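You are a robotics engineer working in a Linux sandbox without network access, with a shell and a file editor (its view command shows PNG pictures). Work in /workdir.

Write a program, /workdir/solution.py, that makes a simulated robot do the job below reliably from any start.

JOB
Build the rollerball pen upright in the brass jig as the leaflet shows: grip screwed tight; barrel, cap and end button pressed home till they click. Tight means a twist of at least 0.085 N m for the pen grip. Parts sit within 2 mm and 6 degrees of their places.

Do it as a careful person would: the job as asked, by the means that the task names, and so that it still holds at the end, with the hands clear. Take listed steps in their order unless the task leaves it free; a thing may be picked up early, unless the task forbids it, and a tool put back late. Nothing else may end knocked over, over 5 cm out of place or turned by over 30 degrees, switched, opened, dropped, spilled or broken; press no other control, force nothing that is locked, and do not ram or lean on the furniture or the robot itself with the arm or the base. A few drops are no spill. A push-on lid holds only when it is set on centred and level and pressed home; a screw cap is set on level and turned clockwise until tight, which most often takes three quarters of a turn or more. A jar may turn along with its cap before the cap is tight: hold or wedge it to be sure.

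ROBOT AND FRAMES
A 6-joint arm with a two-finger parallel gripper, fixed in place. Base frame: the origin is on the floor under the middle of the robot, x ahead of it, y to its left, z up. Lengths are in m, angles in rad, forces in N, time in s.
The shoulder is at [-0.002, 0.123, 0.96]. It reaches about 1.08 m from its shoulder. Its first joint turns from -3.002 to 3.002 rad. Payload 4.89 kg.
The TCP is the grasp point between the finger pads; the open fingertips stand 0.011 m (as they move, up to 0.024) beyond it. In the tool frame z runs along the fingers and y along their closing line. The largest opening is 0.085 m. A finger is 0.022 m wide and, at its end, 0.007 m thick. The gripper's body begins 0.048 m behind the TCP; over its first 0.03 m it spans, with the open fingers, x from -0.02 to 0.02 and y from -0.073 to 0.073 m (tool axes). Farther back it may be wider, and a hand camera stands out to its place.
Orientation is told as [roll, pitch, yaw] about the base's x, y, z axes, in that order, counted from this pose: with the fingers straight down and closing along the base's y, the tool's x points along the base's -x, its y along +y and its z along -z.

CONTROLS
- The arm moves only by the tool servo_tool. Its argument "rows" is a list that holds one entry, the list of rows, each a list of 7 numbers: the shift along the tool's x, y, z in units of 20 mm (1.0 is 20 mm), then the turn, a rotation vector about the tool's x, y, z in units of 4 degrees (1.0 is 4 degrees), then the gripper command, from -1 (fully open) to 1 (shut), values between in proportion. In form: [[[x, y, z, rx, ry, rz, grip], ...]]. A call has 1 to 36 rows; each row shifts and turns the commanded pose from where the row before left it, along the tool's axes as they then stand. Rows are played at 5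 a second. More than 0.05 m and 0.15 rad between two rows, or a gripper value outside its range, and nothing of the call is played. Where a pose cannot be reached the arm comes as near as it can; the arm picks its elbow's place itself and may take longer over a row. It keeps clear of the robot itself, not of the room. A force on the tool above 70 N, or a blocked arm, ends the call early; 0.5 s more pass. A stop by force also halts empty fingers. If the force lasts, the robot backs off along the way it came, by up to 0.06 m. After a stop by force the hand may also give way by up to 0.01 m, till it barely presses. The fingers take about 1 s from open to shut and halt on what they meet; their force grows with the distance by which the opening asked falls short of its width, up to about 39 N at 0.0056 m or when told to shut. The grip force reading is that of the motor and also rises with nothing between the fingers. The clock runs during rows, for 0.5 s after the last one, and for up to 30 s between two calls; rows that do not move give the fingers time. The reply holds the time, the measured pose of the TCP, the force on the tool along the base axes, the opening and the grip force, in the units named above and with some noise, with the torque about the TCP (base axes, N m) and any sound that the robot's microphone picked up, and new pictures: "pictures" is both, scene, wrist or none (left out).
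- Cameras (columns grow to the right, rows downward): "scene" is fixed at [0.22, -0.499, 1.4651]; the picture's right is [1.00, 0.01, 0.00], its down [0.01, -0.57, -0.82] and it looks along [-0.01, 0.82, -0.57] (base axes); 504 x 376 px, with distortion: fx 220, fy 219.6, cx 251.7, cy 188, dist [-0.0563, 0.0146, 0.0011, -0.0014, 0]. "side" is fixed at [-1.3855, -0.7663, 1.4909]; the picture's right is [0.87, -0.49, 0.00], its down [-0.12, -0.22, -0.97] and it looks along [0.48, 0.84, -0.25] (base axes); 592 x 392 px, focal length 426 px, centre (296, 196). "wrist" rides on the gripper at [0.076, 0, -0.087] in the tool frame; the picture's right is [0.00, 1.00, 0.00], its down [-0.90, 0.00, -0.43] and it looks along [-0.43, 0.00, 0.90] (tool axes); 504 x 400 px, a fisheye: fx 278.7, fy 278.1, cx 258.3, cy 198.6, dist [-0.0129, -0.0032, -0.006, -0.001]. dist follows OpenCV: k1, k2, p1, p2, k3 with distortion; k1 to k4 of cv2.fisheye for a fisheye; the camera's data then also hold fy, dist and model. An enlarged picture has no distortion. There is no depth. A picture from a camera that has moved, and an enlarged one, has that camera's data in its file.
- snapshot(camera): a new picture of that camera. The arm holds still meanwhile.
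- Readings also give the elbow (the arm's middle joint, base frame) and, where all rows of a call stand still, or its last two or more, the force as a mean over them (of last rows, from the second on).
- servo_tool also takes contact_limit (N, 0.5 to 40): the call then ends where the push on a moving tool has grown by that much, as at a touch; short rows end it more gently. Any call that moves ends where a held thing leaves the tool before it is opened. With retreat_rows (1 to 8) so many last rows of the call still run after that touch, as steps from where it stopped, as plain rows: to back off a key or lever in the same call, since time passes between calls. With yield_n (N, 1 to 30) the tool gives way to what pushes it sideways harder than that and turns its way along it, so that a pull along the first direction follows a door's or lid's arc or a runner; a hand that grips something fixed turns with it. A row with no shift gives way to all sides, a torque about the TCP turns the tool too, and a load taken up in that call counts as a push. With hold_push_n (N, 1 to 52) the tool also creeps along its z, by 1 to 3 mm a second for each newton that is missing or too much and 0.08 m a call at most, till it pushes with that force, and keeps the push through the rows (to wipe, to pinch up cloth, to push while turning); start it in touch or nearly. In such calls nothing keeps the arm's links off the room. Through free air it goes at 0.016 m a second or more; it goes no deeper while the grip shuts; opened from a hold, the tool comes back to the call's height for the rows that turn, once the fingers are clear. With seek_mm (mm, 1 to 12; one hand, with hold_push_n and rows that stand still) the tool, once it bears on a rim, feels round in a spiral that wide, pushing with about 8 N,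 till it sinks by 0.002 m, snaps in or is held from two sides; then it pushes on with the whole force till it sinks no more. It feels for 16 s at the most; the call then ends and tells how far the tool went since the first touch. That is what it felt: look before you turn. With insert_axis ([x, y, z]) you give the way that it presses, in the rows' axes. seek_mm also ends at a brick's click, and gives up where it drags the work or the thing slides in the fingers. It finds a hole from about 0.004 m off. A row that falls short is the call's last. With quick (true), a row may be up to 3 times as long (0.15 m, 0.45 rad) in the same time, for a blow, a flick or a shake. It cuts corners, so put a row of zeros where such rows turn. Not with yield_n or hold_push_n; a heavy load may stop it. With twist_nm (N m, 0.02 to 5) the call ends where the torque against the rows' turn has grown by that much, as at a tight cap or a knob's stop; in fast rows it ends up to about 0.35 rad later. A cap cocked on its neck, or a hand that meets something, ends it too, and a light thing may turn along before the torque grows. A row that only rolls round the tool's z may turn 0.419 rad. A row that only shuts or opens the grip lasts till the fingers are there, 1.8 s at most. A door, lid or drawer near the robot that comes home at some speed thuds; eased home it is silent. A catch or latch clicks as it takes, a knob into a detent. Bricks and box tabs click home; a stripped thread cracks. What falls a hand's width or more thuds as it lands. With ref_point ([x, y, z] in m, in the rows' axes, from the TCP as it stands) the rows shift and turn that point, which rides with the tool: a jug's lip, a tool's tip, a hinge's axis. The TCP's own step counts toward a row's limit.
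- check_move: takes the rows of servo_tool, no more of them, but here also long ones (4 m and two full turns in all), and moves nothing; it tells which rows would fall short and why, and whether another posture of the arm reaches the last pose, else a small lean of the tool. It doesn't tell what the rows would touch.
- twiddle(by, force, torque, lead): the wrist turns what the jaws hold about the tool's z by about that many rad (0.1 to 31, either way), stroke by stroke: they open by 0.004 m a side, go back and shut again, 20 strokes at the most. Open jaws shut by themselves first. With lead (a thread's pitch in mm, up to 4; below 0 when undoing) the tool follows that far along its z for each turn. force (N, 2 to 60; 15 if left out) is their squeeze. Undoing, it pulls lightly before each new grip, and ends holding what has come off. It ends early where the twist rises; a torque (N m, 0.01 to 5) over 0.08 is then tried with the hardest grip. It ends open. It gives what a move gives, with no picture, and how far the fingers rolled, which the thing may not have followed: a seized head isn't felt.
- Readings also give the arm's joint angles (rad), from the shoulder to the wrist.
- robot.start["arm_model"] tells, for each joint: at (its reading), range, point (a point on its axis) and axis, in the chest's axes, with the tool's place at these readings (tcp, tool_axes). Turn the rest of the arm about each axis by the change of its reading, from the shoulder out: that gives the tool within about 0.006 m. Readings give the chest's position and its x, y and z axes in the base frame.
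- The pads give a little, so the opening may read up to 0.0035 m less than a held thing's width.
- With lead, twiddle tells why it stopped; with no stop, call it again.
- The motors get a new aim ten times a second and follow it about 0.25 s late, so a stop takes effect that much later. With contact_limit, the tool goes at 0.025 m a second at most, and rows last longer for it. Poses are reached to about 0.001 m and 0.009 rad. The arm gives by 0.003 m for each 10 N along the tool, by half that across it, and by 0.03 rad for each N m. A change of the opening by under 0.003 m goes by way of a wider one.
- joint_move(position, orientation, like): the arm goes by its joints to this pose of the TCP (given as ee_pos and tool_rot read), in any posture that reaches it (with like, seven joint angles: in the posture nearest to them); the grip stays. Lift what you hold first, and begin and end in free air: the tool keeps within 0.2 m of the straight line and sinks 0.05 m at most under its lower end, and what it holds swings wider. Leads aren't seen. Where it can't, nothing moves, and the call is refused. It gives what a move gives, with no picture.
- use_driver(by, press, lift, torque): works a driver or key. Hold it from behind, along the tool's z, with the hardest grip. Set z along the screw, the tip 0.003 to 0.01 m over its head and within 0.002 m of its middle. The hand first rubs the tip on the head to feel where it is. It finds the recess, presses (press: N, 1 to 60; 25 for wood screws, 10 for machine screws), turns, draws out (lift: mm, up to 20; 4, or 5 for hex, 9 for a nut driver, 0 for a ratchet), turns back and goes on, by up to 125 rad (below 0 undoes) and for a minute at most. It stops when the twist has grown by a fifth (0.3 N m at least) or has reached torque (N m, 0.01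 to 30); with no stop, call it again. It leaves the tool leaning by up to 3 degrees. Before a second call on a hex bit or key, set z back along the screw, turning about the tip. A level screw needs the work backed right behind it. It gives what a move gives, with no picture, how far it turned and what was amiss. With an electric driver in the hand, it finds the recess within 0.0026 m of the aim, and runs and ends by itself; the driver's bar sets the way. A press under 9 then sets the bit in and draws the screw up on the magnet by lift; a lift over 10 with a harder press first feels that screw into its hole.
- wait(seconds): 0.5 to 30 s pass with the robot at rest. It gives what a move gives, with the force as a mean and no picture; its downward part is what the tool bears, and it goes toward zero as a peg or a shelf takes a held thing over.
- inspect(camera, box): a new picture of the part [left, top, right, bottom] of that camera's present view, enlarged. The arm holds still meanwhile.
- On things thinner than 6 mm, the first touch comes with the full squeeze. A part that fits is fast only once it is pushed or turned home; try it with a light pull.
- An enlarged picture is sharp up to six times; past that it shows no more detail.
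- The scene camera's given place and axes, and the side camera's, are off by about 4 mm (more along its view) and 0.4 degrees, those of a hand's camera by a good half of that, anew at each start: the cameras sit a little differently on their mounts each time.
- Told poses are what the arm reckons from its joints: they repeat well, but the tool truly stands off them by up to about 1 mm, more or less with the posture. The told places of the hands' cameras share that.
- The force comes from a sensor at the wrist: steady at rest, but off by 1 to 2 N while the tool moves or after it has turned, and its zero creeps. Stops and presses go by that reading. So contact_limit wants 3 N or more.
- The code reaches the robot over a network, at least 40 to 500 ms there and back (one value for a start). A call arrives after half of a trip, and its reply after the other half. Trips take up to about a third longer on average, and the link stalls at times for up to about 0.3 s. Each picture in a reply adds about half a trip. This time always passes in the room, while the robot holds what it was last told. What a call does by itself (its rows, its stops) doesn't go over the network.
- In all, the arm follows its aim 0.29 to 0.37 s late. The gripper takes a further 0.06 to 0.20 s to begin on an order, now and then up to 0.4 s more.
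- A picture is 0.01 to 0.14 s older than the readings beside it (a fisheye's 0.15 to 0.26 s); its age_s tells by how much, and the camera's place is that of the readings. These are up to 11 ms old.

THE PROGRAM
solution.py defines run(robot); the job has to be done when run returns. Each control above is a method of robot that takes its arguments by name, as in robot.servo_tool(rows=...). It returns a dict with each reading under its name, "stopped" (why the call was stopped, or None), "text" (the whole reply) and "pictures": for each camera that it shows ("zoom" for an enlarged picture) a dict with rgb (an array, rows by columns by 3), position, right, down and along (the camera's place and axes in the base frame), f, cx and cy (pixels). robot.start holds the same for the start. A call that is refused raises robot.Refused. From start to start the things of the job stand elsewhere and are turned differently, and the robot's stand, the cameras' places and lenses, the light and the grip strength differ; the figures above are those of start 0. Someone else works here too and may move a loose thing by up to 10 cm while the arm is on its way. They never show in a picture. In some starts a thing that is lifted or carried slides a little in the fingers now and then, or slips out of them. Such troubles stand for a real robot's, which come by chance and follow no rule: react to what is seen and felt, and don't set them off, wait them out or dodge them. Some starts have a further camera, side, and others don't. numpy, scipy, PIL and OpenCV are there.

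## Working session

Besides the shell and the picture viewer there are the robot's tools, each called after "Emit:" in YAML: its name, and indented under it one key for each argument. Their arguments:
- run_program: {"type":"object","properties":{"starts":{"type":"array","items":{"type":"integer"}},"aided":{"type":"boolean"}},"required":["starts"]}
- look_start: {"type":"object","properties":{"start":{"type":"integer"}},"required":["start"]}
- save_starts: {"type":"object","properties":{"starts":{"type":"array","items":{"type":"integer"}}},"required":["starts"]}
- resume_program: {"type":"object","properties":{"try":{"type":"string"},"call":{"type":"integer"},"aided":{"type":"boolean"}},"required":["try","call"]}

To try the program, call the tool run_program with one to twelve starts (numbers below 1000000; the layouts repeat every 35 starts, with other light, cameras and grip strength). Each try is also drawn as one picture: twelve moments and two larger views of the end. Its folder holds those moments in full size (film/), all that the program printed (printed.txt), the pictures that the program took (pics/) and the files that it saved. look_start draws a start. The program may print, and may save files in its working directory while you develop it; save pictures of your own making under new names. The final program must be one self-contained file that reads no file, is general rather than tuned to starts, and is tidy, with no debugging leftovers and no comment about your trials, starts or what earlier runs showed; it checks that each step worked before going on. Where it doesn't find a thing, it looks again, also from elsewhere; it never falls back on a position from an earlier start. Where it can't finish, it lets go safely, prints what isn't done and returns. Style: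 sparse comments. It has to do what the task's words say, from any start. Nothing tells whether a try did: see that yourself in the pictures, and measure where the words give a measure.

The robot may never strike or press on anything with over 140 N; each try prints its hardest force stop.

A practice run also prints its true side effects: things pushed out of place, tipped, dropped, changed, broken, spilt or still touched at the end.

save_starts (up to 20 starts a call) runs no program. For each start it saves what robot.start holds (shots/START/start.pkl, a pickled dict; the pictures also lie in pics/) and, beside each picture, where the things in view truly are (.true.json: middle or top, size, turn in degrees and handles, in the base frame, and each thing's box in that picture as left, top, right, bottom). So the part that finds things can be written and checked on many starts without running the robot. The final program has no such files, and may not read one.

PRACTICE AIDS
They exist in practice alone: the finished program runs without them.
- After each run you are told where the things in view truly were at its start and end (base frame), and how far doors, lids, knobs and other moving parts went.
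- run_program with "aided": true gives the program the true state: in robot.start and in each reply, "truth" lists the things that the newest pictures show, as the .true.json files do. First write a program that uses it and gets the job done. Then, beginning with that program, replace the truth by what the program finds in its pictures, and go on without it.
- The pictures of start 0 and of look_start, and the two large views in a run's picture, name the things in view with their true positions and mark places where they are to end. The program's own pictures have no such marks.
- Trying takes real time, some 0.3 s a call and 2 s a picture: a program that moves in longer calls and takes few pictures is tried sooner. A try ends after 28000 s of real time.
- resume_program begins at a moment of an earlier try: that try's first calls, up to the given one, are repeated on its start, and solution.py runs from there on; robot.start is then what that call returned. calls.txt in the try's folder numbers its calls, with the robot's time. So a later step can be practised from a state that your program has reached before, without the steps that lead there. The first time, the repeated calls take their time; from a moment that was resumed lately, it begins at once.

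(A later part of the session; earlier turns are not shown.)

```bash
cd /workdir; cat src/d_vision.py src/e_finding.py
```

```text
# ---------------------------------------------------------------- seeing

WOOD_RGB = np.array([205.0, 175.0, 115.0])
ROUNDS = (1.0, 0.7, 0.5, 0.35, 0.25, 0.15)


class Eye:
    """The wrist camera: its told mount, the error of that mount, and its colour cast."""

    def __init__(self, picture, hand):
        self.centre, self.focal = np.array([picture["cx"], picture["cy"]]), picture["f"]
        self.size = np.array(picture["rgb"].shape[1::-1])
        self.mount = hand.inverse() @ camera_pose(picture)
        self.error = np.zeros(6)
        self.gain = np.ones(3)

    def box(self, hand, point, radius):
        """The part of the fisheye picture that shows a ball about the point."""
        q = (hand @ self.mount).local(point)
        middle = self.centre + self.focal * np.arctan2(np.hypot(q[0], q[1]), q[2]) * unit(q[:2])
        half = np.clip(self.focal * radius / np.linalg.norm(q), self.size[0] / 12, self.size[1] / 2)
        middle = middle.clip(half, self.size - half)
        return [*(middle - half), *(middle + half)]

    def balance(self, view):
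        """Takes the colour cast from a view that shows mostly the table."""
        pixels = view.rgb.reshape(-1, 3)
        warm = pixels[(pixels[:, 0] > 1.15 * pixels[:, 2]) & (pixels[:, 0] < 245)]
        low, high = np.percentile(warm.sum(1), [40, 80])
        self.gain = WOOD_RGB / np.median(warm[(warm.sum(1) >= low) & (warm.sum(1) <= high)], 0)


def camera_pose(picture):
    u, _, v = np.linalg.svd(np.c_[picture["right"], picture["down"], picture["along"]])
    return Pose(picture["position"], u @ v)


class View:
    """An enlarged picture, with the evidence (-1 to 1) that each pixel gives for each colour."""

    def __init__(self, picture, hand, opening, eye):
        self.hand, self.opening, self.eye = hand, opening, eye
        self.mount = hand.inverse() @ camera_pose(picture)
        self.focal, self.centre = picture["f"], np.array([picture["cx"], picture["cy"]])
        self.rgb = cv2.GaussianBlur(picture["rgb"].astype(np.float32), (0, 0), 0.8)
        self.size = np.array(self.rgb.shape[1::-1])
        self.classify()

    def classify(self):
        rgb = self.rgb * self.eye.gain.astype(np.float32)
        self.logs = np.log(rgb * (210 / max(np.percentile(rgb[::4, ::4, 0], 85), 60.0)) + 10).astype(np.float32)
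        r, g, b = cv2.split(self.logs)
        light, red, yellow = r - np.log(220), r - g, g - b
        margins = np.empty((8, *r.shape), np.float32)
        margins[BRASS] = (yellow - 0.8 * red - 0.40) / 0.08
        margins[RED] = np.minimum(np.interp(red - yellow, (-0.17, -0.08, 0.1, 0.22), (-1, 0.3, 0.4, 1)), (red - 0.23) / 0.06)
        margins[WALNUT] = np.minimum((red - 0.55 * yellow - 0.06) / 0.04, (0.16 - red + yellow) / 0.08)
        grey = np.minimum((-0.1 - light).clip(min=0) / 0.3, (0.26 - red - yellow) / 0.1)
        margins[BLACK] = np.maximum(np.min([(-1.0 - light) / 0.25, (0.29 - red) / 0.06, (0.56 - yellow) / 0.08], 0), grey)
        margins[WHITE] = np.minimum((light + 0.7) / 0.1, (0.34 - red - yellow) / 0.1)
        margins[BLUE] = (-0.25 - red - yellow) / 0.15
        margins[WOOD] = -np.max(margins[[BRASS, RED, WALNUT, BLACK, WHITE]], 0)
        shade = cv2.morphologyEx(light, cv2.MORPH_BLACKHAT, np.ones((81, 81), np.uint8))
        margins[STEEL] = np.minimum((shade - 0.12) / 0.1, np.minimum(-margins[BRASS], (0.16 - red + yellow) / 0.08))
        glare = (self.rgb[..., :2].min(2) > 248) | ((light > -0.15) & (red + yellow < 0.2))
        margins[BRASS][glare] = margins[BRASS][glare].clip(min=0)
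        self.evidence = margins.clip(-1, 1)

    @property
    def camera(self):
        return self.hand @ Pose(self.mount.p + self.eye.error[:3], turn(self.eye.error[3:]) @ self.mount.R)

    def project(self, points):
        q = self.camera.local(points)
        return q[..., :2] / q[..., 2:].clip(min=0.01) * self.focal + self.centre

    def ray(self, pixel):
        return unit(self.camera.R @ np.r_[(pixel - self.centre) / self.focal, 1])

    def holds(self, pixels, border=0):
        return np.all((pixels >= border) & (pixels <= self.size - 1 - border), -1)

    def scale(self, point):
        """Pixels to a metre at the point."""
        return self.focal / max(0.05, self.camera.local(point)[2])

    def sample(self, maps, colours, pixels):
        u, v = np.moveaxis(pixels.round().clip(0, self.size - 1).astype(int), -1, 0)
        return maps[colours, v, u] * self.holds(pixels)

    def hidden(self, points, others):
        mask = np.zeros(len(points), bool)
        for shape, pose in [(hand_shape(self.opening), self.hand), *others]:
            mask |= shape.hides(pose.local(self.camera.p), pose.local(points))
        return mask

    def silhouette(self, solids, margin):
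        """The pixels that convex solids cover, widened by so many pixels."""
        mask = np.zeros(self.size[::-1], np.uint8)
        for corners in solids:
            if self.camera.local(corners)[:, 2].min() > 0.02:
                hull = cv2.convexHull(self.project(corners).round().astype(np.int32))
                cv2.fillConvexPoly(mask, hull, 1)
                cv2.polylines(mask, [hull], True, 1, 2 * int(margin) + 1)
        return mask > 0

    def unexplained(self, others):
        """The evidence, without what the fingers and the other known things account for."""
        maps = self.evidence.copy()
        pieces = [(pose(corners), colour) for shape, pose in [(hand_shape(self.opening), self.hand), *others]
                  for corners, _, colour in shape.pieces]
        for colour, layers in ((WHITE, range(8)), (BRASS, [BRASS]), (RED, [RED]), (BLACK, [BLACK]), (WALNUT, [RED])):
            mask = self.silhouette([corners for corners, own in pieces if own == colour], 2)
            for layer in layers:
                maps[layer][mask] = (maps[layer][mask] - 0.4) / 0.6 if colour == WALNUT else maps[layer][mask].clip(max=0)
        return maps.clip(min=-1)

    def flat(self, image, points):
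        """The image at a raster of points, and which of them it shows."""
        pixels = self.project(points).astype(np.float32)
        return cv2.remap(image, pixels, None, cv2.INTER_LINEAR, borderMode=cv2.BORDER_REPLICATE), self.holds(pixels, 3)

    def edge_offsets(self, pixels, normals, colours, width):
        """For each outline point: how far along its normal the likeliest edge lies, and its weight."""
        steps = np.arange(-int(2.5 * width) - 4, int(2.5 * width) + 5)
        lines = (pixels[:, None] + steps[:, None] * normals[:, None]).astype(np.float32)
        along = (normals[:, None, ::-1] * [1.5, -1.5]).astype(np.float32)
        profile = sum(cv2.remap(self.logs, lines + k * along, None, cv2.INTER_LINEAR,
                                borderMode=cv2.BORDER_REPLICATE) for k in (-1, 0, 1)) / 3
        change = profile[:, 2:] - profile[:, :-2]
        grey = change.mean(2)
        strength = (grey ** 2 + 6 * np.sum((change - grey[..., None]) ** 2, 2))[:, 1:-1]
        slope = np.linalg.norm(np.exp(profile[:, 2:]) - np.exp(profile[:, :-2]), axis=2)
        a, b, c = slope[:, :-2], slope[:, 1:-1], slope[:, 2:]
        offsets = steps[2:-2] + (0.5 * (a - c) / np.minimum(a - 2 * b + c, -1e-6)).clip(-0.5, 0.5)
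        inside = self.sample(self.evidence, colours[:, None], lines[:, :-4])
        faint = np.where(np.isin(colours, (WOOD, STEEL)), 0.05, 0.12)[:, None]
        weights = (b > a) * (b >= c) * strength / (strength + faint ** 2) * (0.6 + 0.4 * inside)
        weights = weights * np.exp(-0.5 * (offsets / width) ** 2) * ((colours != WOOD)[:, None] | (grey[:, 1:-1] < 0))
        best = np.arange(len(pixels)), weights.argmax(1)
        return offsets[best], weights[best]


def agreement(shape, places, turns, views, maps, shown=itertools.repeat(1)):
    """For many poses: the area on which the views show the shape's colours, less the area on which they don't."""
    points = shape.skin[:, :3] @ turns.transpose(0, 2, 1) + places[:, None]
    score, area = np.zeros(len(places)), np.zeros(len(places))
    for view, evidence, mask in zip(views, maps, shown):
        if view.holds(view.project(places), -np.abs(shape.skin[:, :3]).max() * view.scale(places[0])).any():
            sight = np.einsum("hi,hij->hj", unit(view.camera.p - places), turns)
            pixels = view.project(points)
            facing = (sight @ shape.skin[:, 3:6].T).clip(min=0) * (shape.skin[:, 6] * mask) * view.holds(pixels)
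            score += np.sum(facing * view.sample(evidence, shape.skin[:, 7].astype(int), pixels), 1)
            area += facing.sum(1)
    return score, area


def in_sight(shape, pose, views, others):
    """For each view: which points of the skin are not covered."""
    points = pose(shape.skin[:, :3] + 0.6 * MM * shape.skin[:, 3:6])
    return [~view.hidden(points, [(shape, pose), *others]) for view in views]


def colour_share(shape, pose, views, maps, others=()):
    score, area = agreement(shape, pose.p[None], pose.R[None], views, maps, in_sight(shape, pose, views, others))
    return max(0, score[0] / (area[0] + 1e-9))


def spill(shape, pose, views, maps, colours):
    """How much of these colours lies just outside the shape's outline."""
    solids, bands = [pose(piece[0]) for piece in shape.pieces], [np.zeros(1)]
    for view, evidence in zip(views, maps):
        inner, outer = (view.silhouette(solids, 1 + margin * view.scale(pose.p)) for margin in (0.6 * MM, 3 * MM))
        bands.append(evidence[colours][:, outer & ~inner].max(0))
    return np.mean(np.concatenate(bands) > 0.6)


def climb(shape, pose, views, maps, spread, others=(), axes=np.eye(3), count=120):
    """Improves the colour agreement by random steps within the spread (3 shifts, 3 turns, along the axes)."""
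    chance = np.random.default_rng(0)
    middle = shape.skin[:, :3].mean(0)
    for index, size in enumerate(ROUNDS):
        if index % 3 == 0:
            shown = in_sight(shape, pose, views, others)
        steps = chance.normal(size=(count, 6)) * spread * size * (chance.random((count, 6)) < 0.6)
        steps[0] = 0
        turns = Rotation.from_rotvec(steps[:, 3:] @ axes.T).as_matrix() @ pose.R
        places = pose(middle) + steps[:, :3] @ axes.T - turns @ middle
        score = agreement(shape, places, turns, views, maps, shown)[0]
        pose = Pose(places[score.argmax()], turns[score.argmax()])
    return pose, score.max()


def refine(shape, pose, views, spread, others=(), reach=1.5 * MM, axes=np.eye(3), prior=None, pivot=(0, 0, 0),
           calibrate=False):
    """Fits the shape's outline to the edges in the views; gives the pose and the share of the outline found.

    The unknowns are the pose (within its spread), the error of the camera's mount and a widening of the outline.
    """
    prior, eye = prior or pose, views[0].eye
    spread = np.r_[spread, np.repeat([2 * MM, 0.004], 3) * calibrate, 0.15 * MM] + 1e-7
    support = 0.0
    for index, size in enumerate((1, 1, 0.7, 0.5, 0.35, 0.25, 0.15, 0, 0)):
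        if index % 3 == 0:
            outlines = []
            for view in views:
                outline = shape.outline(pose.local(view.camera.p))
                seen = view.holds(view.project(pose(outline[0])), 3)
                seen[seen] = ~view.hidden(pose(outline[0][seen]), others)
                if seen.sum() > 5:
                    outlines.append((view, *(a[seen] for a in outline)))
            if not outlines:
                return pose, 0.0
        off = np.r_[(pose(pivot) - prior(pivot)) @ axes, turn_vector(pose.R @ prior.R.T) @ axes, eye.error * calibrate, 0]
        matrix, vector, found = np.diag(spread ** -2), -off / spread ** 2, []
        for view, points, across, colours in outlines:
            points, camera = pose(points), view.camera
            pixels = view.project(points)
            normals = unit(view.project(points + 1e-4 * across @ pose.R.T) - pixels)
            scale = view.scale(points.mean(0))
            width = max(1.3, scale * max(0.25 * MM, reach * size))
            offsets, weights = view.edge_offsets(pixels, normals, colours, width)
            q = camera.local(points)
            pull = np.c_[normals, -np.sum(normals * q[:, :2], 1) / q[:, 2]] * view.focal / q[:, 2:] @ camera.R.T
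            rows = np.c_[pull @ axes, np.cross(points - pose(pivot), pull) @ axes,
                         -pull @ view.hand.R, -np.cross(points - camera.p, pull) @ view.hand.R, np.full(len(q), scale)]
            trust = weights * min(1, 60 / len(points)) / width ** 2
            matrix, vector = matrix + rows.T @ (rows * trust[:, None]), vector + rows.T @ (trust * offsets)
            found.append(weights)
        step = np.linalg.solve(matrix, vector)
        R = turn(axes @ step[3:6]) @ pose.R
        pose = Pose(pose(pivot) + axes @ step[:3] - R @ pivot, R)
        eye.error = eye.error + step[6:12] * calibrate
        support = np.concatenate(found).mean()
    return pose, support


# ---------------------------------------------------------------- finding things

class Grid:
    """A square raster on the table."""

    def __init__(self, middle, half, cell):
        self.corner, self.cell, self.count = middle[:2] - half, cell, int(2 * half / cell)

    def cells(self, points):
        return ((points[..., :2] - self.corner) / self.cell).round().astype(np.int32)

    def points(self, heights):
        v, u = np.indices((self.count, self.count)) * self.cell
        return np.dstack([self.corner[0] + u, self.corner[1] + v, heights + 0 * u])

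    def read(self, image, points):
        u, v = np.moveaxis(self.cells(points).clip(0, self.count - 1), -1, 0)
        return image[v, u]

    def relief(self, things, floor, margin=0.0):
        """The height of the things over each cell, each widened by the margin."""
        heights = np.full((self.count, self.count), floor, np.float32)
        solids = [pose(corners) for shape, pose in things for corners, _, _ in shape.pieces]
        for corners in sorted(solids, key=lambda c: c[:, 2].max()):
            hull, top = cv2.convexHull(self.cells(corners)), corners[:, 2].max()
            cv2.fillConvexPoly(heights, hull, top)
            cv2.polylines(heights, [hull], True, top, max(1, round(2 * margin / self.cell)))
        return heights


def blur(image, sigma):
    return cv2.GaussianBlur(image, (0, 0), sigma)


def spots_in(image, sigma):
    return blur(image, sigma) - blur(image, 4 * sigma)


def mean_over(image, mask):
    return cv2.filter2D(image, -1, mask / mask.sum())


def peaks(image, apart, count, least):
    """Rows and columns of the highest local maxima."""
    found = np.argwhere((image == cv2.dilate(image, np.ones((apart, apart)))) & (image > least))
    return [tuple(cell) for cell in sorted(found, key=lambda cell: -image[tuple(cell)])[:count]]


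def best_placing(shape, places, yaws, views):
    """The upright pose, of all these places and yaws, whose colours agree best."""
    places = np.repeat(places, np.shape(yaws)[-1], 0)
    yaws = np.broadcast_to(yaws, (len(places) // np.shape(yaws)[-1], np.shape(yaws)[-1]))
    turns = Rotation.from_rotvec(yaws.reshape(-1, 1) * UP).as_matrix()
    score, area = agreement(shape, places, turns, views, [view.evidence for view in views])
    best = np.argmax(score / (area + 0.2 * area.max() + 1e-9))
    return Pose(places[best], turns[best])


def jig_hints(view):
    """Rays towards brass on dark walnut, each with its strength."""
    r, g, b = cv2.split(view.logs)
    scale = view.focal / 0.75
    brass = spots_in(g - b - 0.8 * (r - g), 8 * MM * scale)
    walnut, dark = spots_in(r - g - 0.3 * (g - b), 20 * MM * scale), spots_in(-g, 20 * MM * scale)
    hint = np.cbrt(brass.clip(min=0) * walnut.clip(min=0) * dark.clip(min=0))
    return [(hint[cell], view.ray(np.array(cell[::-1]))) for cell in peaks(hint, 31, 4, 0.02)]


def guess_jig(view, ray):
    """A rough pose for a jig near a ray of the view."""
    origin, scale = view.camera.p, view.focal / 0.75
    brass = blur(view.evidence[BRASS].clip(min=0), 8 * MM * scale)
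    away = np.linalg.norm(np.dstack(np.indices(brass.shape)[::-1]) - view.project(origin + ray), axis=2)
    ray = view.ray(np.array(np.unravel_index(np.argmax(brass * (away < 0.03 * scale)), brass.shape)[::-1]))
    for _ in range(2):
        places = origin + ray * np.arange(0.4, 1.2, 0.02)[:, None] - 30 * MM * UP
        pose = best_placing(ROUGH_JIG, places, np.arange(18) * np.pi / 18, [view])
        pose, _ = climb(ROUGH_JIG, pose, [view], [view.evidence], np.array([4 * MM, 4 * MM, 0, 0, 0, 0.1]))
        ray = unit(pose.p + 30 * MM * UP - origin)
    return pose


def fit_jig(views, guess):
    """Fits the jig from several distances along the first view's line of sight; gives pose and quality."""
    sight, fits = guess.p + 25 * MM * UP - views[0].camera.p, []
    for nearer in np.arange(-0.08, 0.25, 0.04):
        pose = guess.shifted(-nearer * sight)
        for reach in (6 * MM, 3 * MM):
            pose, support = refine(JIG, pose, views, [0.05] * 3 + [0, 0, 0.2], reach=reach)
        fits.append((pose, support * colour_share(JIG, pose, views, [view.evidence for view in views])))
    return max(fits, key=lambda fit: fit[1])


def fit_leaflet(views, jig):
    """The leaflet's stand faces the jig from a little way off."""
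    angles, ranges = np.meshgrid(np.radians(np.arange(0, 360, 5)), np.arange(0.14, 0.4, 0.02))
    angles, ranges = angles.reshape(-1, 1), ranges.reshape(-1, 1)
    places = jig.p + ranges * np.c_[np.cos(angles), np.sin(angles), 0 * angles]
    pose = best_placing(ROUGH_LEAFLET, places, angles - np.pi / 2 + np.radians(np.arange(-24, 25, 8)), views)
    maps = [view.evidence for view in views]
    pose, _ = climb(ROUGH_LEAFLET, pose, views, maps, np.array([0.02, 0.02, 0, 0, 0, 0.08]))
    for reach in (0.03, 0.01):
        pose, support = refine(LEAFLET, pose, views, [0.03, 0.03, 3 * MM, 0, 0, 0.1], reach=reach)
    return pose, support * colour_share(ROUGH_LEAFLET, pose, views, maps)


def colour_map(views, maps, colours, points):
    """How much the views agree that a raster of points has one of the colours."""
    total, count = 0.0, 1.0
    for view, evidence in zip(views, maps):
        share, seen = view.flat(blur(evidence[colours].max(0).clip(min=0), 1.2), points)
        total, count = total + share * seen, count + seen
    return np.float32(total / count)


def fit_slab(shape, views, jig, others, stock=()):
    """Finds a slab of pale wood on the pale table: its top is brighter than its sides and its shadow."""
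    grid = Grid(jig.p, 0.45, 2 * MM)
    maps = [view.evidence for view in views]
    marks = [(part.slots[-1, 0], colour_map(views, maps, part.colours, grid.points(jig.p[2] + (part.slots[0] + part.mark)[2])))
             for part in stock]
    half_length, half_width, top = shape.pieces[0][0].max(0)
    points = grid.points(jig.p[2] + top)
    total, count = np.zeros((*points.shape[:2], 3), np.float32), np.full(points.shape[:2], 0.01, np.float32)
    for view in views:
        wood, seen = view.flat(view.evidence[WOOD].clip(min=0), points)
        flat = view.flat(blur(view.logs.mean(2), 1.2), points)[0]
        dx, dy = (cv2.Sobel(flat, -1, *order) / 4 for order in ((1, 0), (0, 1)))
        norm = np.sqrt(dx * dx + dy * dy + 0.12 ** 2)
        total += np.dstack([dx / norm, dy / norm, wood]) * seen[..., None]
        count += seen
    dx, dy, wood = cv2.split(total / count[..., None])
    wood[(grid.relief(others, 0) > 0) | (count < 1)] = -1
    reach = int(np.hypot(half_length, half_width) / grid.cell) + 2
    v, u = (np.indices((2 * reach + 1,) * 2) - reach) * grid.cell
    yaws, scores = np.radians(np.arange(0, 180, 2.5)), []
    for c, s in np.float32(np.c_[np.cos(yaws), np.sin(yaws)]):
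        x, y = c * u + s * v, c * v - s * u
        past_end, past_side = np.abs(x) - half_length, np.abs(y) - half_width
        ends, sides = (np.abs(past_end) < grid.cell) & (past_side < 0), (np.abs(past_side) < grid.cell) & (past_end < 0)
        along, across = c * dx + s * dy, c * dy - s * dx
        score = mean_over(wood, (past_end < 0) & (past_side < 0)).clip(min=0) ** 3
        for way in (-1, 1):
            score *= (mean_over(-way * along, ends & (way * x > 0)) + 0.05).clip(min=0) ** 0.5
            score *= (mean_over(-way * across, sides & (way * y > 0)) + 0.05).clip(min=0) ** 0.5
        for slot, mark in marks:
            score *= 0.1 + mean_over(mark, np.hypot(np.abs(x) - slot, y) < 8 * MM)
        scores.append(score.astype(np.float16))
    scores, fits = np.array(scores), []
    for cell in peaks(scores.max(0).astype(np.float32), 15, 3, 0):
        for flip in (0, np.pi):
            pose = upright(points[cell] - UP * top, yaws[scores[(..., *cell)].argmax()] + flip)
            pose, support = refine(shape, pose, views, [5 * MM, 5 * MM, 0, 0, 0, 0.05], others, 2 * MM)
            fits.append((pose, support * float(scores[(..., *cell)].max()) ** 0.5))
    return max(fits, key=lambda fit: fit[1], default=(None, 0.0))


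def part_hints(part, views, maps, grid, ground):
    """Places on the ground (a relief) where the views show a spot of the part's colours."""
    points = grid.points(ground + part.girth / 2)
    hint = spots_in(colour_map(views, maps, part.colours, points), max(part.girth, 10 * MM) / 4 / grid.cell)
    return [(hint[cell], points[cell]) for cell in peaks(hint, 11, 6, max(0.02, 0.25 * hint.max()))]


def distinct(scores, turns, count):
    """The indices of the best attitudes that are unlike each other."""
    left, chosen = np.argsort(-scores), []
    while len(left) and len(chosen) < count:
        chosen.append(left[0])
        left = left[np.sum(turns[left] * turns[left[0]], (1, 2)) < 2.5]
    return chosen


def likeness(part, pose, views, maps, others):
    """How well the part's colours fill its outline, and no more than that."""
    return colour_share(part.rough, pose, views, maps, others) * (1 - spill(part.shape, pose, views, maps, part.colours)) ** 2


def fit_part(part, views, maps, others, spot, floors, rests=None):
    """Tries the part's ways to rest, on floors of these heights, with its mark over the spot."""
    views, maps = zip(*[(view, m) for view, m in zip(views, maps) if view.holds(view.project(spot), -20)] or [(views[0], maps[0])])
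    trials = []
    for turns, floor in itertools.product(rests or part.rests, floors):
        leaning = turns is LEANING
        lowest = (turns[:, 2] @ part.shape.corners.T).min(1)
        places = np.c_[spot[:2] - (turns @ part.mark)[:, :2], floor - lowest]
        shifts = np.r_[[0 * X], 4 * MM * ring_of(6)]
        scores = np.array([agreement(part.rough, places + shift, turns, views, maps)[0] for shift in shifts])
        for best in distinct(scores.max(0), turns, 6 if leaning else 4):
            slide = 3 * MM + (part.length / 6 if abs(turns[best, 2, 2]) < 0.5 else 0)
            spread = np.array([slide, slide, 2 * MM * leaning, 0.2 * leaning, 0.2 * leaning, 0.15])
            pose = Pose(places[best] + shifts[scores[:, best].argmax()], turns[best])
            pose, score = climb(part.rough, pose, views, maps, spread, others)
            trials.append((score * (0.9 if leaning else 1), pose, spread + [0, 0, 0.5 * MM, 0.02, 0.02, 0]))
    trials.sort(key=lambda trial: -trial[0])
    fits = [(None, 0.0)]
    for score, pose, spread in trials[:6]:
        if score > 0.7 * trials[0][0]:
            pose, support = refine(part.shape, pose, views, spread, others, pivot=part.middle)
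            fits.append((pose, support * likeness(part, pose, views, maps, others)))
    return max(fits, key=lambda fit: fit[1])
```

```bash
cd /workdir; cat src/f_arm.py src/g_bench.py
```

```text
# ---------------------------------------------------------------- the arm

SHOULDER = np.array([0.06, 0.0, 0.96])
UPPER_ARM, FOREARM, WRIST_OFFSET, WRIST_LINK, TOOL_LENGTH = 0.425, 0.392, 0.134, 0.1, 0.242
LINK_RADIUS = 0.06
FULLY_OPEN = 0.085
GIVE = 0.3 * MM    # of the arm, for each newton


class Trouble(Exception):
    """A step did not work."""


def dot(a, b):
    return np.sum(a * b, -1, keepdims=True)


def posture(p, R):
    """For arrays of hand poses: which ones are in easy reach, the first and last joint, and points in the links."""
    wrist = p - TOOL_LENGTH * R[..., 2] - SHOULDER
    radius = np.hypot(wrist[..., :1], wrist[..., 1:2]).clip(min=WRIST_OFFSET)
    base = np.arctan2(wrist[..., 1:2], wrist[..., :1]) - np.arcsin(WRIST_OFFSET / radius)
    out = np.cos(base) * X + np.sin(base) * Y
    left = np.cross(UP, out)
    link = unit(np.cross(R[..., 2], left))
    end = wrist - WRIST_LINK * link - WRIST_OFFSET * left
    span = np.linalg.norm(end, axis=-1, keepdims=True)
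    bend = np.arccos(((span ** 2 + UPPER_ARM ** 2 - FOREARM ** 2) / (2 * span * UPPER_ARM)).clip(-1, 1))
    pitch = np.arctan2(dot(end, out), end[..., 2:]) - bend
    elbow = UPPER_ARM * (np.sin(pitch) * out + np.cos(pitch) * UP)
    roll = np.arctan2(-dot(R[..., 0], np.cross(R[..., 2], link)), -dot(R[..., 0], link))
    easy = (span < 0.805) & (radius > 0.22) & (pitch > -0.3) & (np.abs(roll) < 2.9)
    easy &= np.abs(dot(R[..., 2], left)) < 0.9
    links = [wrist, wrist - WRIST_LINK * link, end + 0.06 * left, end - 0.01 * left]
    links += [end + share * (elbow - end) for share in (0.15, 0.3, 0.5)]
    return easy[..., 0], base[..., 0], roll[..., 0], np.stack(links, -2) + SHOULDER


def chart(pose):
    """Place, lean and heading as numbers that interpolate without winding the wrist through its stop."""
    lean = swing(-UP, pose.axis)
    heading = bearing(-(turn(-lean) @ pose.R)[:, 0])
    _, base, roll, _ = posture(pose.p, pose.R)
    return np.r_[pose.p, lean, base - roll + wrap(heading - base + roll)]


def line(start, goal, step, turn_step):
    """Poses from the start (left out) to the goal."""
    a, b = chart(start), chart(goal)
    count = max(np.linalg.norm((b - a)[:3]) / step, np.linalg.norm((b - a)[3:]) / turn_step, 1)
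    charts = np.linspace(a, b, int(np.ceil(count - 1e-6)) + 1)[1:]
    return [Pose(c[:3], turn(c[3:6]) @ hand_turn(c[6])) for c in charts]


def stack(poses):
    return np.array([pose.p for pose in poses]), np.array([pose.R for pose in poses])


class Arm:
    """Keeps track of the commanded pose (aim) and the measured one."""

    def __init__(self, robot):
        self.robot, self.asked, self.clicked = robot, FULLY_OPEN, False
        self.note(robot.start)
        self.aim = self.pose

    def note(self, reply):
        self.pose = Pose(reply["ee_pos"], Rotation.from_euler("xyz", reply["tool_rot"]).as_matrix() @ DOWNWARD)
        self.opening = reply["grip_width"]
        self.clicked |= any(sound in reply["text"].partition("heard:")[2] for sound in ("snap", "click"))
        return reply["stopped"] if "stopped" in reply else None

    def play(self, poses, **options):
        """Leads the aim through the poses; tells why the arm stopped early, if it did."""
        for first in range(0, len(poses), 36):
            rows = []
            for pose in poses[first:first + 36]:
                step, self.aim = self.aim.inverse() @ pose, pose
                rows.append([*step.p / 0.02, *turn_vector(step.R) / np.radians(4), 1 - 2 * self.asked / FULLY_OPEN])
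            stopped = self.note(self.robot.servo_tool(rows=[np.array(rows).tolist()], **options))
            if stopped:
                self.aim = self.pose
                return stopped
        return None

    def move(self, *goals, step=0.035, turn_step=0.12):
        poses = []
        for start, goal in zip((self.aim, *goals), goals):
            poses += line(start, goal, step, turn_step)
        stopped = self.play(poses + poses[-1:])
        miss = self.aim.inverse() @ self.pose
        if np.linalg.norm(miss.p) > 1.5 * MM or np.linalg.norm(turn_vector(miss.R)) > 0.008:
            self.aim = self.pose
        if stopped or np.linalg.norm(miss.p) > 8 * MM:
            raise Trouble(f"a move ended early ({stopped or 'out of reach'})")

    def rise(self, by, step=8 * MM):
        self.move(self.aim.shifted(UP * by), step=step)

    def descend(self, by, force, gently=8 * MM, step=0.7 * MM):
        """Goes straight down, the last stretch gently; tells whether it met something."""
        start, slower, end = self.aim, self.aim.shifted(-UP * max(0.0, by - gently)), self.aim.shifted(-UP * by)
        if by > 0 and self.play(line(start, slower, 3.5 * MM, 1) + line(slower, end, step, 1), contact_limit=force):
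            self.aim = Pose([*start.p[:2], self.pose.p[2]], start.R)
            return True
        return False

    def centre(self, held_point, place, tolerance=0.25 * MM):
        """Brings a point of the tool frame over a place. The servo swallows small steps, so it hops."""
        for _ in range(4):
            miss = (place - self.pose(held_point)) * [1, 1, 0]
            if np.linalg.norm(miss) < tolerance:
                break
            goal = self.aim.shifted(miss)
            self.move(goal.shifted(2 * MM * UP + 1.5 * MM * unit(miss)), goal)

    def grip(self, opening):
        self.asked = min(opening, FULLY_OPEN)
        self.play([self.aim] * 2)


# ---------------------------------------------------------------- keeping clear

def box_points(x, y, z, pitch):
    """Points on the faces of a box with these ranges (mm)."""
    axes = [np.linspace(*span, int(np.ceil((span[1] - span[0]) / pitch)) + 1) for span in (x, y, z)]
    points = np.array(list(itertools.product(*axes)))
    return points[np.any((points == points.min(0)) | (points == points.max(0)), 1)] * MM


@functools.cache
def hand_points(opening_mm):
    """Points on the fingers, and points on the rest of the hand."""
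    pad, back, knuckle = finger_boxes(opening_mm * MM)
    y = opening_mm / 2
    finger = np.concatenate([box_points((-x, x), (y0, y1), (z0, z1), 4) for x, y0, y1, z0, z1 in (pad, back)])
    links = np.r_[box_points((-knuckle[0], knuckle[0]), knuckle[1:3], knuckle[3:], 6),
                  box_points((-20, 20), (y + 2, y + 34), (-48, -27), 7)]
    side = np.r_[finger, links]
    body = [box_points((-20, 20), (-y - 2, y + 2), (-46, -33), 5), box_points((-20, 20), (-56 - 0.4 * y, 56 + 0.4 * y), (-82, -46), 10),
            box_points((60, 98), (-15, 15), (-112, -60), 10), box_points((-56, -30), (-15, 15), (-105, -60), 10)]
    body += [(ring_of(20) * 42 - UP * z) * MM for z in range(82, 240, 14)]
    return np.r_[side, side * [1, -1, 1]], np.concatenate(body)


class Room:
    """Things as heights over the table; whatever is clear of them is also clear on its way straight up."""

    def __init__(self, things, floor, middle):
        self.things, self.floor, self.middle, self.reliefs = things, floor, middle, {}

    def heights(self, points, margin):
        if margin not in self.reliefs:
            grid = Grid(self.middle, 0.55 + 6 * margin, max(1 * MM, margin / 6))
            self.reliefs[margin] = grid, grid.relief(self.things, self.floor, margin)
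        grid, relief = self.reliefs[margin]
        return grid.read(relief, points)

    def sunk(self, points, p, R, margin):
        """For each pose: how far the deepest of its points lies under the heights."""
        placed = points @ R.transpose(0, 2, 1) + p[:, None]
        return (self.heights(placed, margin) - placed[..., 2]).max(1)

    def lack(self, p, R, opening, margin):
        """For each hand pose: how far it must rise to come clear; below 0 if it is clear."""
        fingers, body = hand_points(round(opening / MM))
        links = posture(p, R)[3]
        arm = (self.heights(links, LINK_RADIUS + 0.01) - links[..., 2]).max(1) + LINK_RADIUS
        return np.max([self.sunk(fingers, p, R, margin), self.sunk(body, p, R, margin + 4 * MM) + 3 * MM, arm], 0)


# ---------------------------------------------------------------- surveying the bench

TALLEST, SURE = 0.14, 0.2
HEADINGS = np.radians(np.arange(0, 360, 15))
VIEWING_TURNS = np.array([hand_turn(heading, lean) for heading in HEADINGS
                          for lean in (-0.55, -0.25, 0, 0.25, 0.5, 0.75)])
ZONES = [(-0.24, 0.02), (-0.12, 0.15), (0, 0), (0.12, 0.15), (0.24, 0.02)]
OUTER_ZONES = [(0.42, 0.0), (0.32, 0.2), (0, 0.26), (-0.32, 0.2), (-0.38, -0.08)]


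class Bench:
    """The robot and what it knows of the things before it."""

    def __init__(self, robot):
        self.robot, self.arm = robot, Arm(robot)
        picture = robot.start["pictures"].get("wrist") or robot.snapshot(camera="wrist")["pictures"]["wrist"]
        self.eye = Eye(picture, self.arm.pose)
        self.fixtures, self.loose, self.built = {}, {}, {}
        self.jig = self.held = self.grasp = None

    def things(self, *without):
        parts = {**self.loose, **self.built}
        return [*self.fixtures.items(), *((part.shape, pose) for part, pose in parts.items() if part not in without)]

    def room(self, *without):
        return Room(self.things(*without), self.jig.p[2], self.jig.p)

    def airspace(self):
        """While a part is not accounted for, it may stand anywhere."""
        known = {*self.loose, *self.built, self.held}.issuperset(PARTS)
        return Room(self.things(), self.jig.p[2] + (0 if known else TALLEST), self.jig.p)

    def travel(self, goal):
        """Goes over all things to the goal, or to the lowest roomy pose above it."""
        arm, room = self.arm, self.airspace()
        p, R = stack([arm.aim, *line(arm.aim, goal, 8 * MM, 0.035)])
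        lack = room.lack(p, R, max(arm.opening, arm.asked), 14 * MM)
        if self.held:
            lack = np.maximum(lack, room.sunk(self.grasp(self.held.rough.skin[:, :3]), p, R, 14 * MM))
        if lack.max() > 0.4:
            raise Trouble("the way is blocked")
        least = p[:, 2] + lack + 12 * MM
        first, last = least[0], max(least[-1], goal.p[2])
        low = np.maximum(p[:, 2], ndimage.maximum_filter1d(least, 5))
        p[:, 2] = np.minimum(np.maximum.accumulate(low), np.maximum.accumulate(low[::-1])[::-1])
        if first > arm.aim.p[2] + 4 * MM:
            arm.rise(p[0, 2] - arm.aim.p[2])
        stops = [*range(0, len(p) - 1, 3), len(p) - 1]
        arm.move(*(Pose(p[i], R[i]) for i in stops), step=0.025 if self.held else 0.035)
        if last < p[-1, 2] - 4 * MM:
            arm.rise(last - p[-1, 2], 0.015)

    def zoom(self, box):
        picture = self.robot.inspect(camera="wrist", box=[float(edge) for edge in box])["pictures"]["zoom"]
        return View(picture, self.arm.pose, self.arm.opening, self.eye)

    def look(self, point, radius):
        return self.zoom(self.eye.box(self.arm.pose, point, radius))

    def look_anew(self, point, radius, distance, seen, target=None, tilt=0.45, gaze=0.2):
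        """A view of the point from a direction not yet seen, best at this tilt and this angle to the fingers."""
        R = np.tile(VIEWING_TURNS, (2, 1, 1))
        farther = np.repeat([1, 1.35], len(VIEWING_TURNS))
        sights = R @ [-np.sin(gaze), 0, np.cos(gaze)]
        p = point - distance * farther[:, None] * sights - R @ self.eye.mount.p
        easy, _, roll, _ = posture(p, R)
        easy &= self.airspace().lack(p, R, self.arm.opening, 30 * MM) < -15 * MM
        rays = point - sights[:, None] * np.arange(0.012, 0.15, 0.004)[:, None]
        hidden = np.any(self.room(target).heights(rays, 4 * MM) > rays[..., 2], 1)
        apart = [np.arccos((sights @ unit(point - view.camera.p)).clip(-1, 1)) for view in seen]
        winding = np.abs(roll - posture(self.arm.pose.p, self.arm.pose.R)[2])
        cost = (1.2 * np.abs(np.arccos(-sights[:, 2].clip(-1, 1)) - tilt) - np.min([0.85 + 0 * roll, *apart], 0)
                + farther + 0.5 * hidden + 0.05 * winding + 0.03 * np.abs(roll))
        for best in np.flatnonzero(easy)[cost[easy].argsort()][:3]:
            with contextlib.suppress(Trouble):
                self.travel(Pose(p[best], R[best]))
                return [self.look(point, radius)]
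        return []

    def look_twice(self, point, radius, distance, target=None, tilt=0.45):
        views = self.look_anew(point, radius, distance, [], target, tilt)
        return views + self.look_anew(point, radius, distance, views, target, tilt)

    def perch(self, azimuth, towards=None):
        """Takes the camera to a place high over the table's near end."""
        place = SHOULDER + 0.34 * level(azimuth) + 0.545 * UP
        R = hand_turn(azimuth if towards is None else bearing(towards - place), 0.35)
        self.arm.move(Pose(place - R @ self.eye.mount.p, R))

    def confirm_jig(self, azimuth, wide, ray):
        """Looks at a likely spot from two places; tells whether the jig and its leaflet are there."""
        spot = wide[0].camera.p + 0.75 * ray
        self.perch(azimuth, spot)
        views = [self.look(spot, 0.11)]
        self.eye.balance(views[0])
        for view in (*wide, *views):
            view.classify()
        jig, quality = fit_jig(views, guess_jig(views[0], ray))
        if quality < 0.08:
            return False
        self.perch(azimuth + np.copysign(0.45, wrap(bearing(jig.p - SHOULDER) - azimuth)), jig.p)
        views.append(self.look(jig.p, 0.11))
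        jig, quality = fit_jig(views, jig)
        leaflet, leaflet_quality = fit_leaflet([*wide, *views, self.look(jig.p, 0.33)], jig)
        self.place_fixtures(jig, leaflet)
        return quality > 0.16 and leaflet_quality > 0.25

    def find_jig(self):
        """Looks down from high up, first straight ahead and then to the sides; gives the wide pictures."""
        arm, (u, _), side = self.arm, self.eye.centre, 0.46 * self.eye.size[0]
        arm.rise(max(0.0, SHOULDER[2] + 0.37 - arm.pose.p[2]), 0.035)
        for azimuth in bearing(arm.pose.p - SHOULDER) + np.array([0, -0.5, 0.5, -1.1, 1.1]):
            self.perch(azimuth)
            wide = [self.zoom([left, 0, left + side, side]) for left in (u - side + 8, u - 8)]
            for _, ray in sorted(jig_hints(wide[0]) + jig_hints(wide[1]), key=lambda hint: -hint[0])[:4]:
                with contextlib.suppress(Trouble):
                    if self.confirm_jig(azimuth, wide, ray):
                        return wide
        raise Trouble("the jig was not found")

    def place_fixtures(self, jig, leaflet):
        """The jig's x is taken to the right of someone who reads the leaflet."""
        self.jig = upright(jig.p, leaflet.yaw + wrap(jig.yaw - leaflet.yaw, np.pi))
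        leaflet = upright([*leaflet.p[:2], jig.p[2]], leaflet.yaw)
        self.fixtures.update({JIG: self.jig, LEAFLET: leaflet, WALL: leaflet})

    def calibrate(self):
        """Measures the jig, and with it the error of the camera's mount, from several sides."""
        views = self.look_twice(self.jig.p + 0.03 * UP, 0.08, 0.32)
        jig, _ = refine(JIG, self.jig, views, [0.03] * 3 + [0, 0, 0.1], reach=0.012)
        for distance, tilt, gaze in ((0.28, 0.0, 0.55), (0.33, 0.9, 0.15), (0.33, 0.55, 0.55), (0.33, 0.9, 0.4)):
            views += self.look_anew(jig.p + 0.025 * UP, 0.065, distance, views, tilt=tilt, gaze=gaze)
        for reach in (4 * MM, 1.5 * MM):
            jig, support = refine(JIG, jig, views, [0.03] * 3 + [0, 0, 0.1], reach=reach, calibrate=True)
        if support < 0.35:
            raise Trouble("the jig could not be measured")
        self.place_fixtures(jig, self.fixtures[LEAFLET])
        return views

    def scan(self, zones):
        return [view for x, y in zones for view in self.look_twice(self.jig([x, -y, 0.02]), 0.16, 0.45)]

    def floors(self, spot):
        """The heights of the table and of the slabs that lie at the spot or close by."""
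        slabs = [(self.fixtures[shape], shape.slab.corners.max(0)) for shape in SLABS]
        past = [(np.max(np.abs(pose.local(spot))[:2] - size[:2]), size[2]) for pose, size in slabs]
        heights = [top for by, top in past if by < 15 * MM] + [0.0] * int(min(past)[0] > -15 * MM)
        return self.jig.p[2] + np.array(heights)

    def hints(self, part, views, maps, middle, half):
        """Where in a square about the middle the part may be: strength, spot and whether that is a slot."""
        grid = Grid(middle, half, 1.5 * MM)
        ground = grid.relief([(shape.slab, self.fixtures[shape]) for shape in SLABS], self.jig.p[2])
        slots = [slot for slot in self.fixtures[BLOCK](part.slots) if np.abs(slot - middle)[:2].max() < half]
        return [(1.0, slot, True) for slot in slots] + [
            (strength / (1 + (np.linalg.norm(spot - self.jig.p) / 0.36) ** 6), spot, False)
            for strength, spot in part_hints(part, views, maps, grid, ground)]

    def identify(self, part, views, middle, half=0.03):
        """The best fit of the part in a square about the middle, and its quality."""
        others = self.things(part)
        maps = [view.unexplained(others) for view in views]
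        fits = [(None, 0.0)]
        for _, spot, slotted in self.hints(part, views, maps, middle, half)[:3]:
            floors, rests = (spot[2:], part.rests[:1]) if slotted else (self.floors(spot), part.rests)
            fits.append(fit_part(part, views, maps, others, spot, floors, rests))
            if fits[-1][1] > 1.5 * SURE:
                break
        return max(fits, key=lambda fit: fit[1])

    def missing(self):
        return [part for part in PARTS if part not in {*self.loose, *self.built, self.held}]

    def examine(self, part, spot, slotted=False):
        """Looks closely at a spot and notes the missing parts there that could be taken for this one."""
        middle, radius = spot + (part.middle if slotted else 0.008 * UP), max(0.04, 0.7 * part.length)
        views = self.look_twice(middle, radius, 0.26, tilt=0.6)
        alike = [other for other in self.missing() if {*other.colours} & {*part.colours} or len(other.slots) > 1]
        while alike and views:
            fits = {other: self.identify(other, views, spot) for other in alike}
            alike = sorted((other for other in alike if fits[other][1] > SURE), key=lambda other: fits[other][1])
            if alike:
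                self.loose[alike[-1]] = fits[alike.pop()][0]

    def follow_hints(self, views, middle, half):
        """Examines the likeliest spots in the views till no part is missing."""
        tried = []
        for _ in range(3 + 2 * len(self.missing())):
            maps = [view.unexplained(self.things()) for view in views] if self.missing() else []
            hints = [(strength, part, spot, slotted) for part in self.missing()
                     for strength, spot, slotted in self.hints(part, views, maps, middle, half)
                     if all(np.linalg.norm((spot - old)[:2]) > 12 * MM for old in tried)]
            if not hints:
                break
            _, part, spot, slotted = max(hints, key=lambda hint: hint[0])
            tried.append(spot)
            self.examine(part, spot, slotted)

    def search_everywhere(self):
        for zones in (ZONES, OUTER_ZONES, np.add(ZONES + OUTER_ZONES, (0.06, -0.04))):
            if self.missing():
                self.follow_hints(self.scan(zones), self.jig.p, 0.55)
        if self.missing():
            raise Trouble("not found: " + ", ".join(part.name for part in self.missing()))

    def find_again(self, part, near):
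        """Looks for a part that may have moved: where it was, round about, and then everywhere."""
        self.loose.pop(part, None)
        self.built.pop(part, None)
        slotted = any(np.linalg.norm(slot - near) < 6 * MM for slot in self.fixtures[BLOCK](part.slots))
        self.examine(part, near, slotted)
        if self.missing():
            self.follow_hints(self.look_twice(near, 0.15, 0.4), near, 0.16)
        self.search_everywhere()

    def fingers_down(self, point, opening, headings=HEADINGS):
        """The roomiest upright hand pose with the fingertips at the point."""
        R = np.array([hand_turn(heading) for heading in headings])
        p = np.tile(point + tip_length(opening) * UP, (len(R), 1))
        easy, _, roll, _ = posture(p, R)
        room = self.room(*self.built)
        cost = sum(room.lack(p, R, opening, margin).clip(min=-4 * MM) for margin in (3 * MM, 12 * MM))
        best = np.argmin(cost / MM + np.abs(roll) + 1000 * ~easy)
        return Pose(p[best], R[best])

    def press_on(self, point, force):
        """Presses on a point with shut fingertips; gives the height at which they came to rest."""
        arm, hand = self.arm, self.fingers_down(point, 0.0)
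        self.travel(hand)
        arm.grip(0.0)
        arm.centre(np.zeros(3), hand.p)
        beyond = 5 * MM + force * GIVE
        if not arm.descend(arm.pose.p[2] - hand.p[2] + beyond, force, beyond + 4 * MM, (0.4 + 0.02 * force) * MM):
            raise Trouble("the fingertips met nothing")
        return arm.pose.p[2] - tip_length(0.0)

    def calibrate_closely(self, views):
        """Feels the jig's true height and measures the camera's mount again at working distance."""
        top = self.jig.p + BARREL.mouth * UP
        rise = self.press_on(top, 3) - top[2]
        if abs(rise) > 6 * MM:
            raise Trouble("the jig's top is not where it was seen")
        self.arm.rise(0.02)
        self.arm.grip(0.03)
        close = []
        for _ in range(3):
            close += self.look_anew(top, 0.03, 0.165, close, tilt=0.42, gaze=0.42)
        jig = self.jig.shifted(rise * UP)
        for reach in (3 * MM, 1 * MM):
            jig, _ = refine(JIG, jig, views + 2 * close, [0.01, 0.01, 0, 0, 0, 0.05], self.things()[1:], reach, calibrate=True)
        for poses in (self.fixtures, self.loose):
            poses.update({thing: pose.shifted(jig.p - self.jig.p) for thing, pose in poses.items()})
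        self.place_fixtures(jig, self.fixtures[LEAFLET])

    def survey(self):
        self.find_jig()
        jig_views = self.calibrate()
        views = self.scan(ZONES)
        self.place_fixtures(self.jig, refine(LEAFLET, self.fixtures[LEAFLET], views, [0.03, 0.03, 0, 0, 0, 0.1], reach=0.015)[0])
        for shape, stock in ((BOARD, ()), (BLOCK, (BARREL, RING))):
            self.fixtures[shape], _ = fit_slab(shape, views, self.jig, self.things(), stock)
        self.follow_hints(views, self.jig.p, 0.42)
        self.search_everywhere()
        self.calibrate_closely(jig_views)
```

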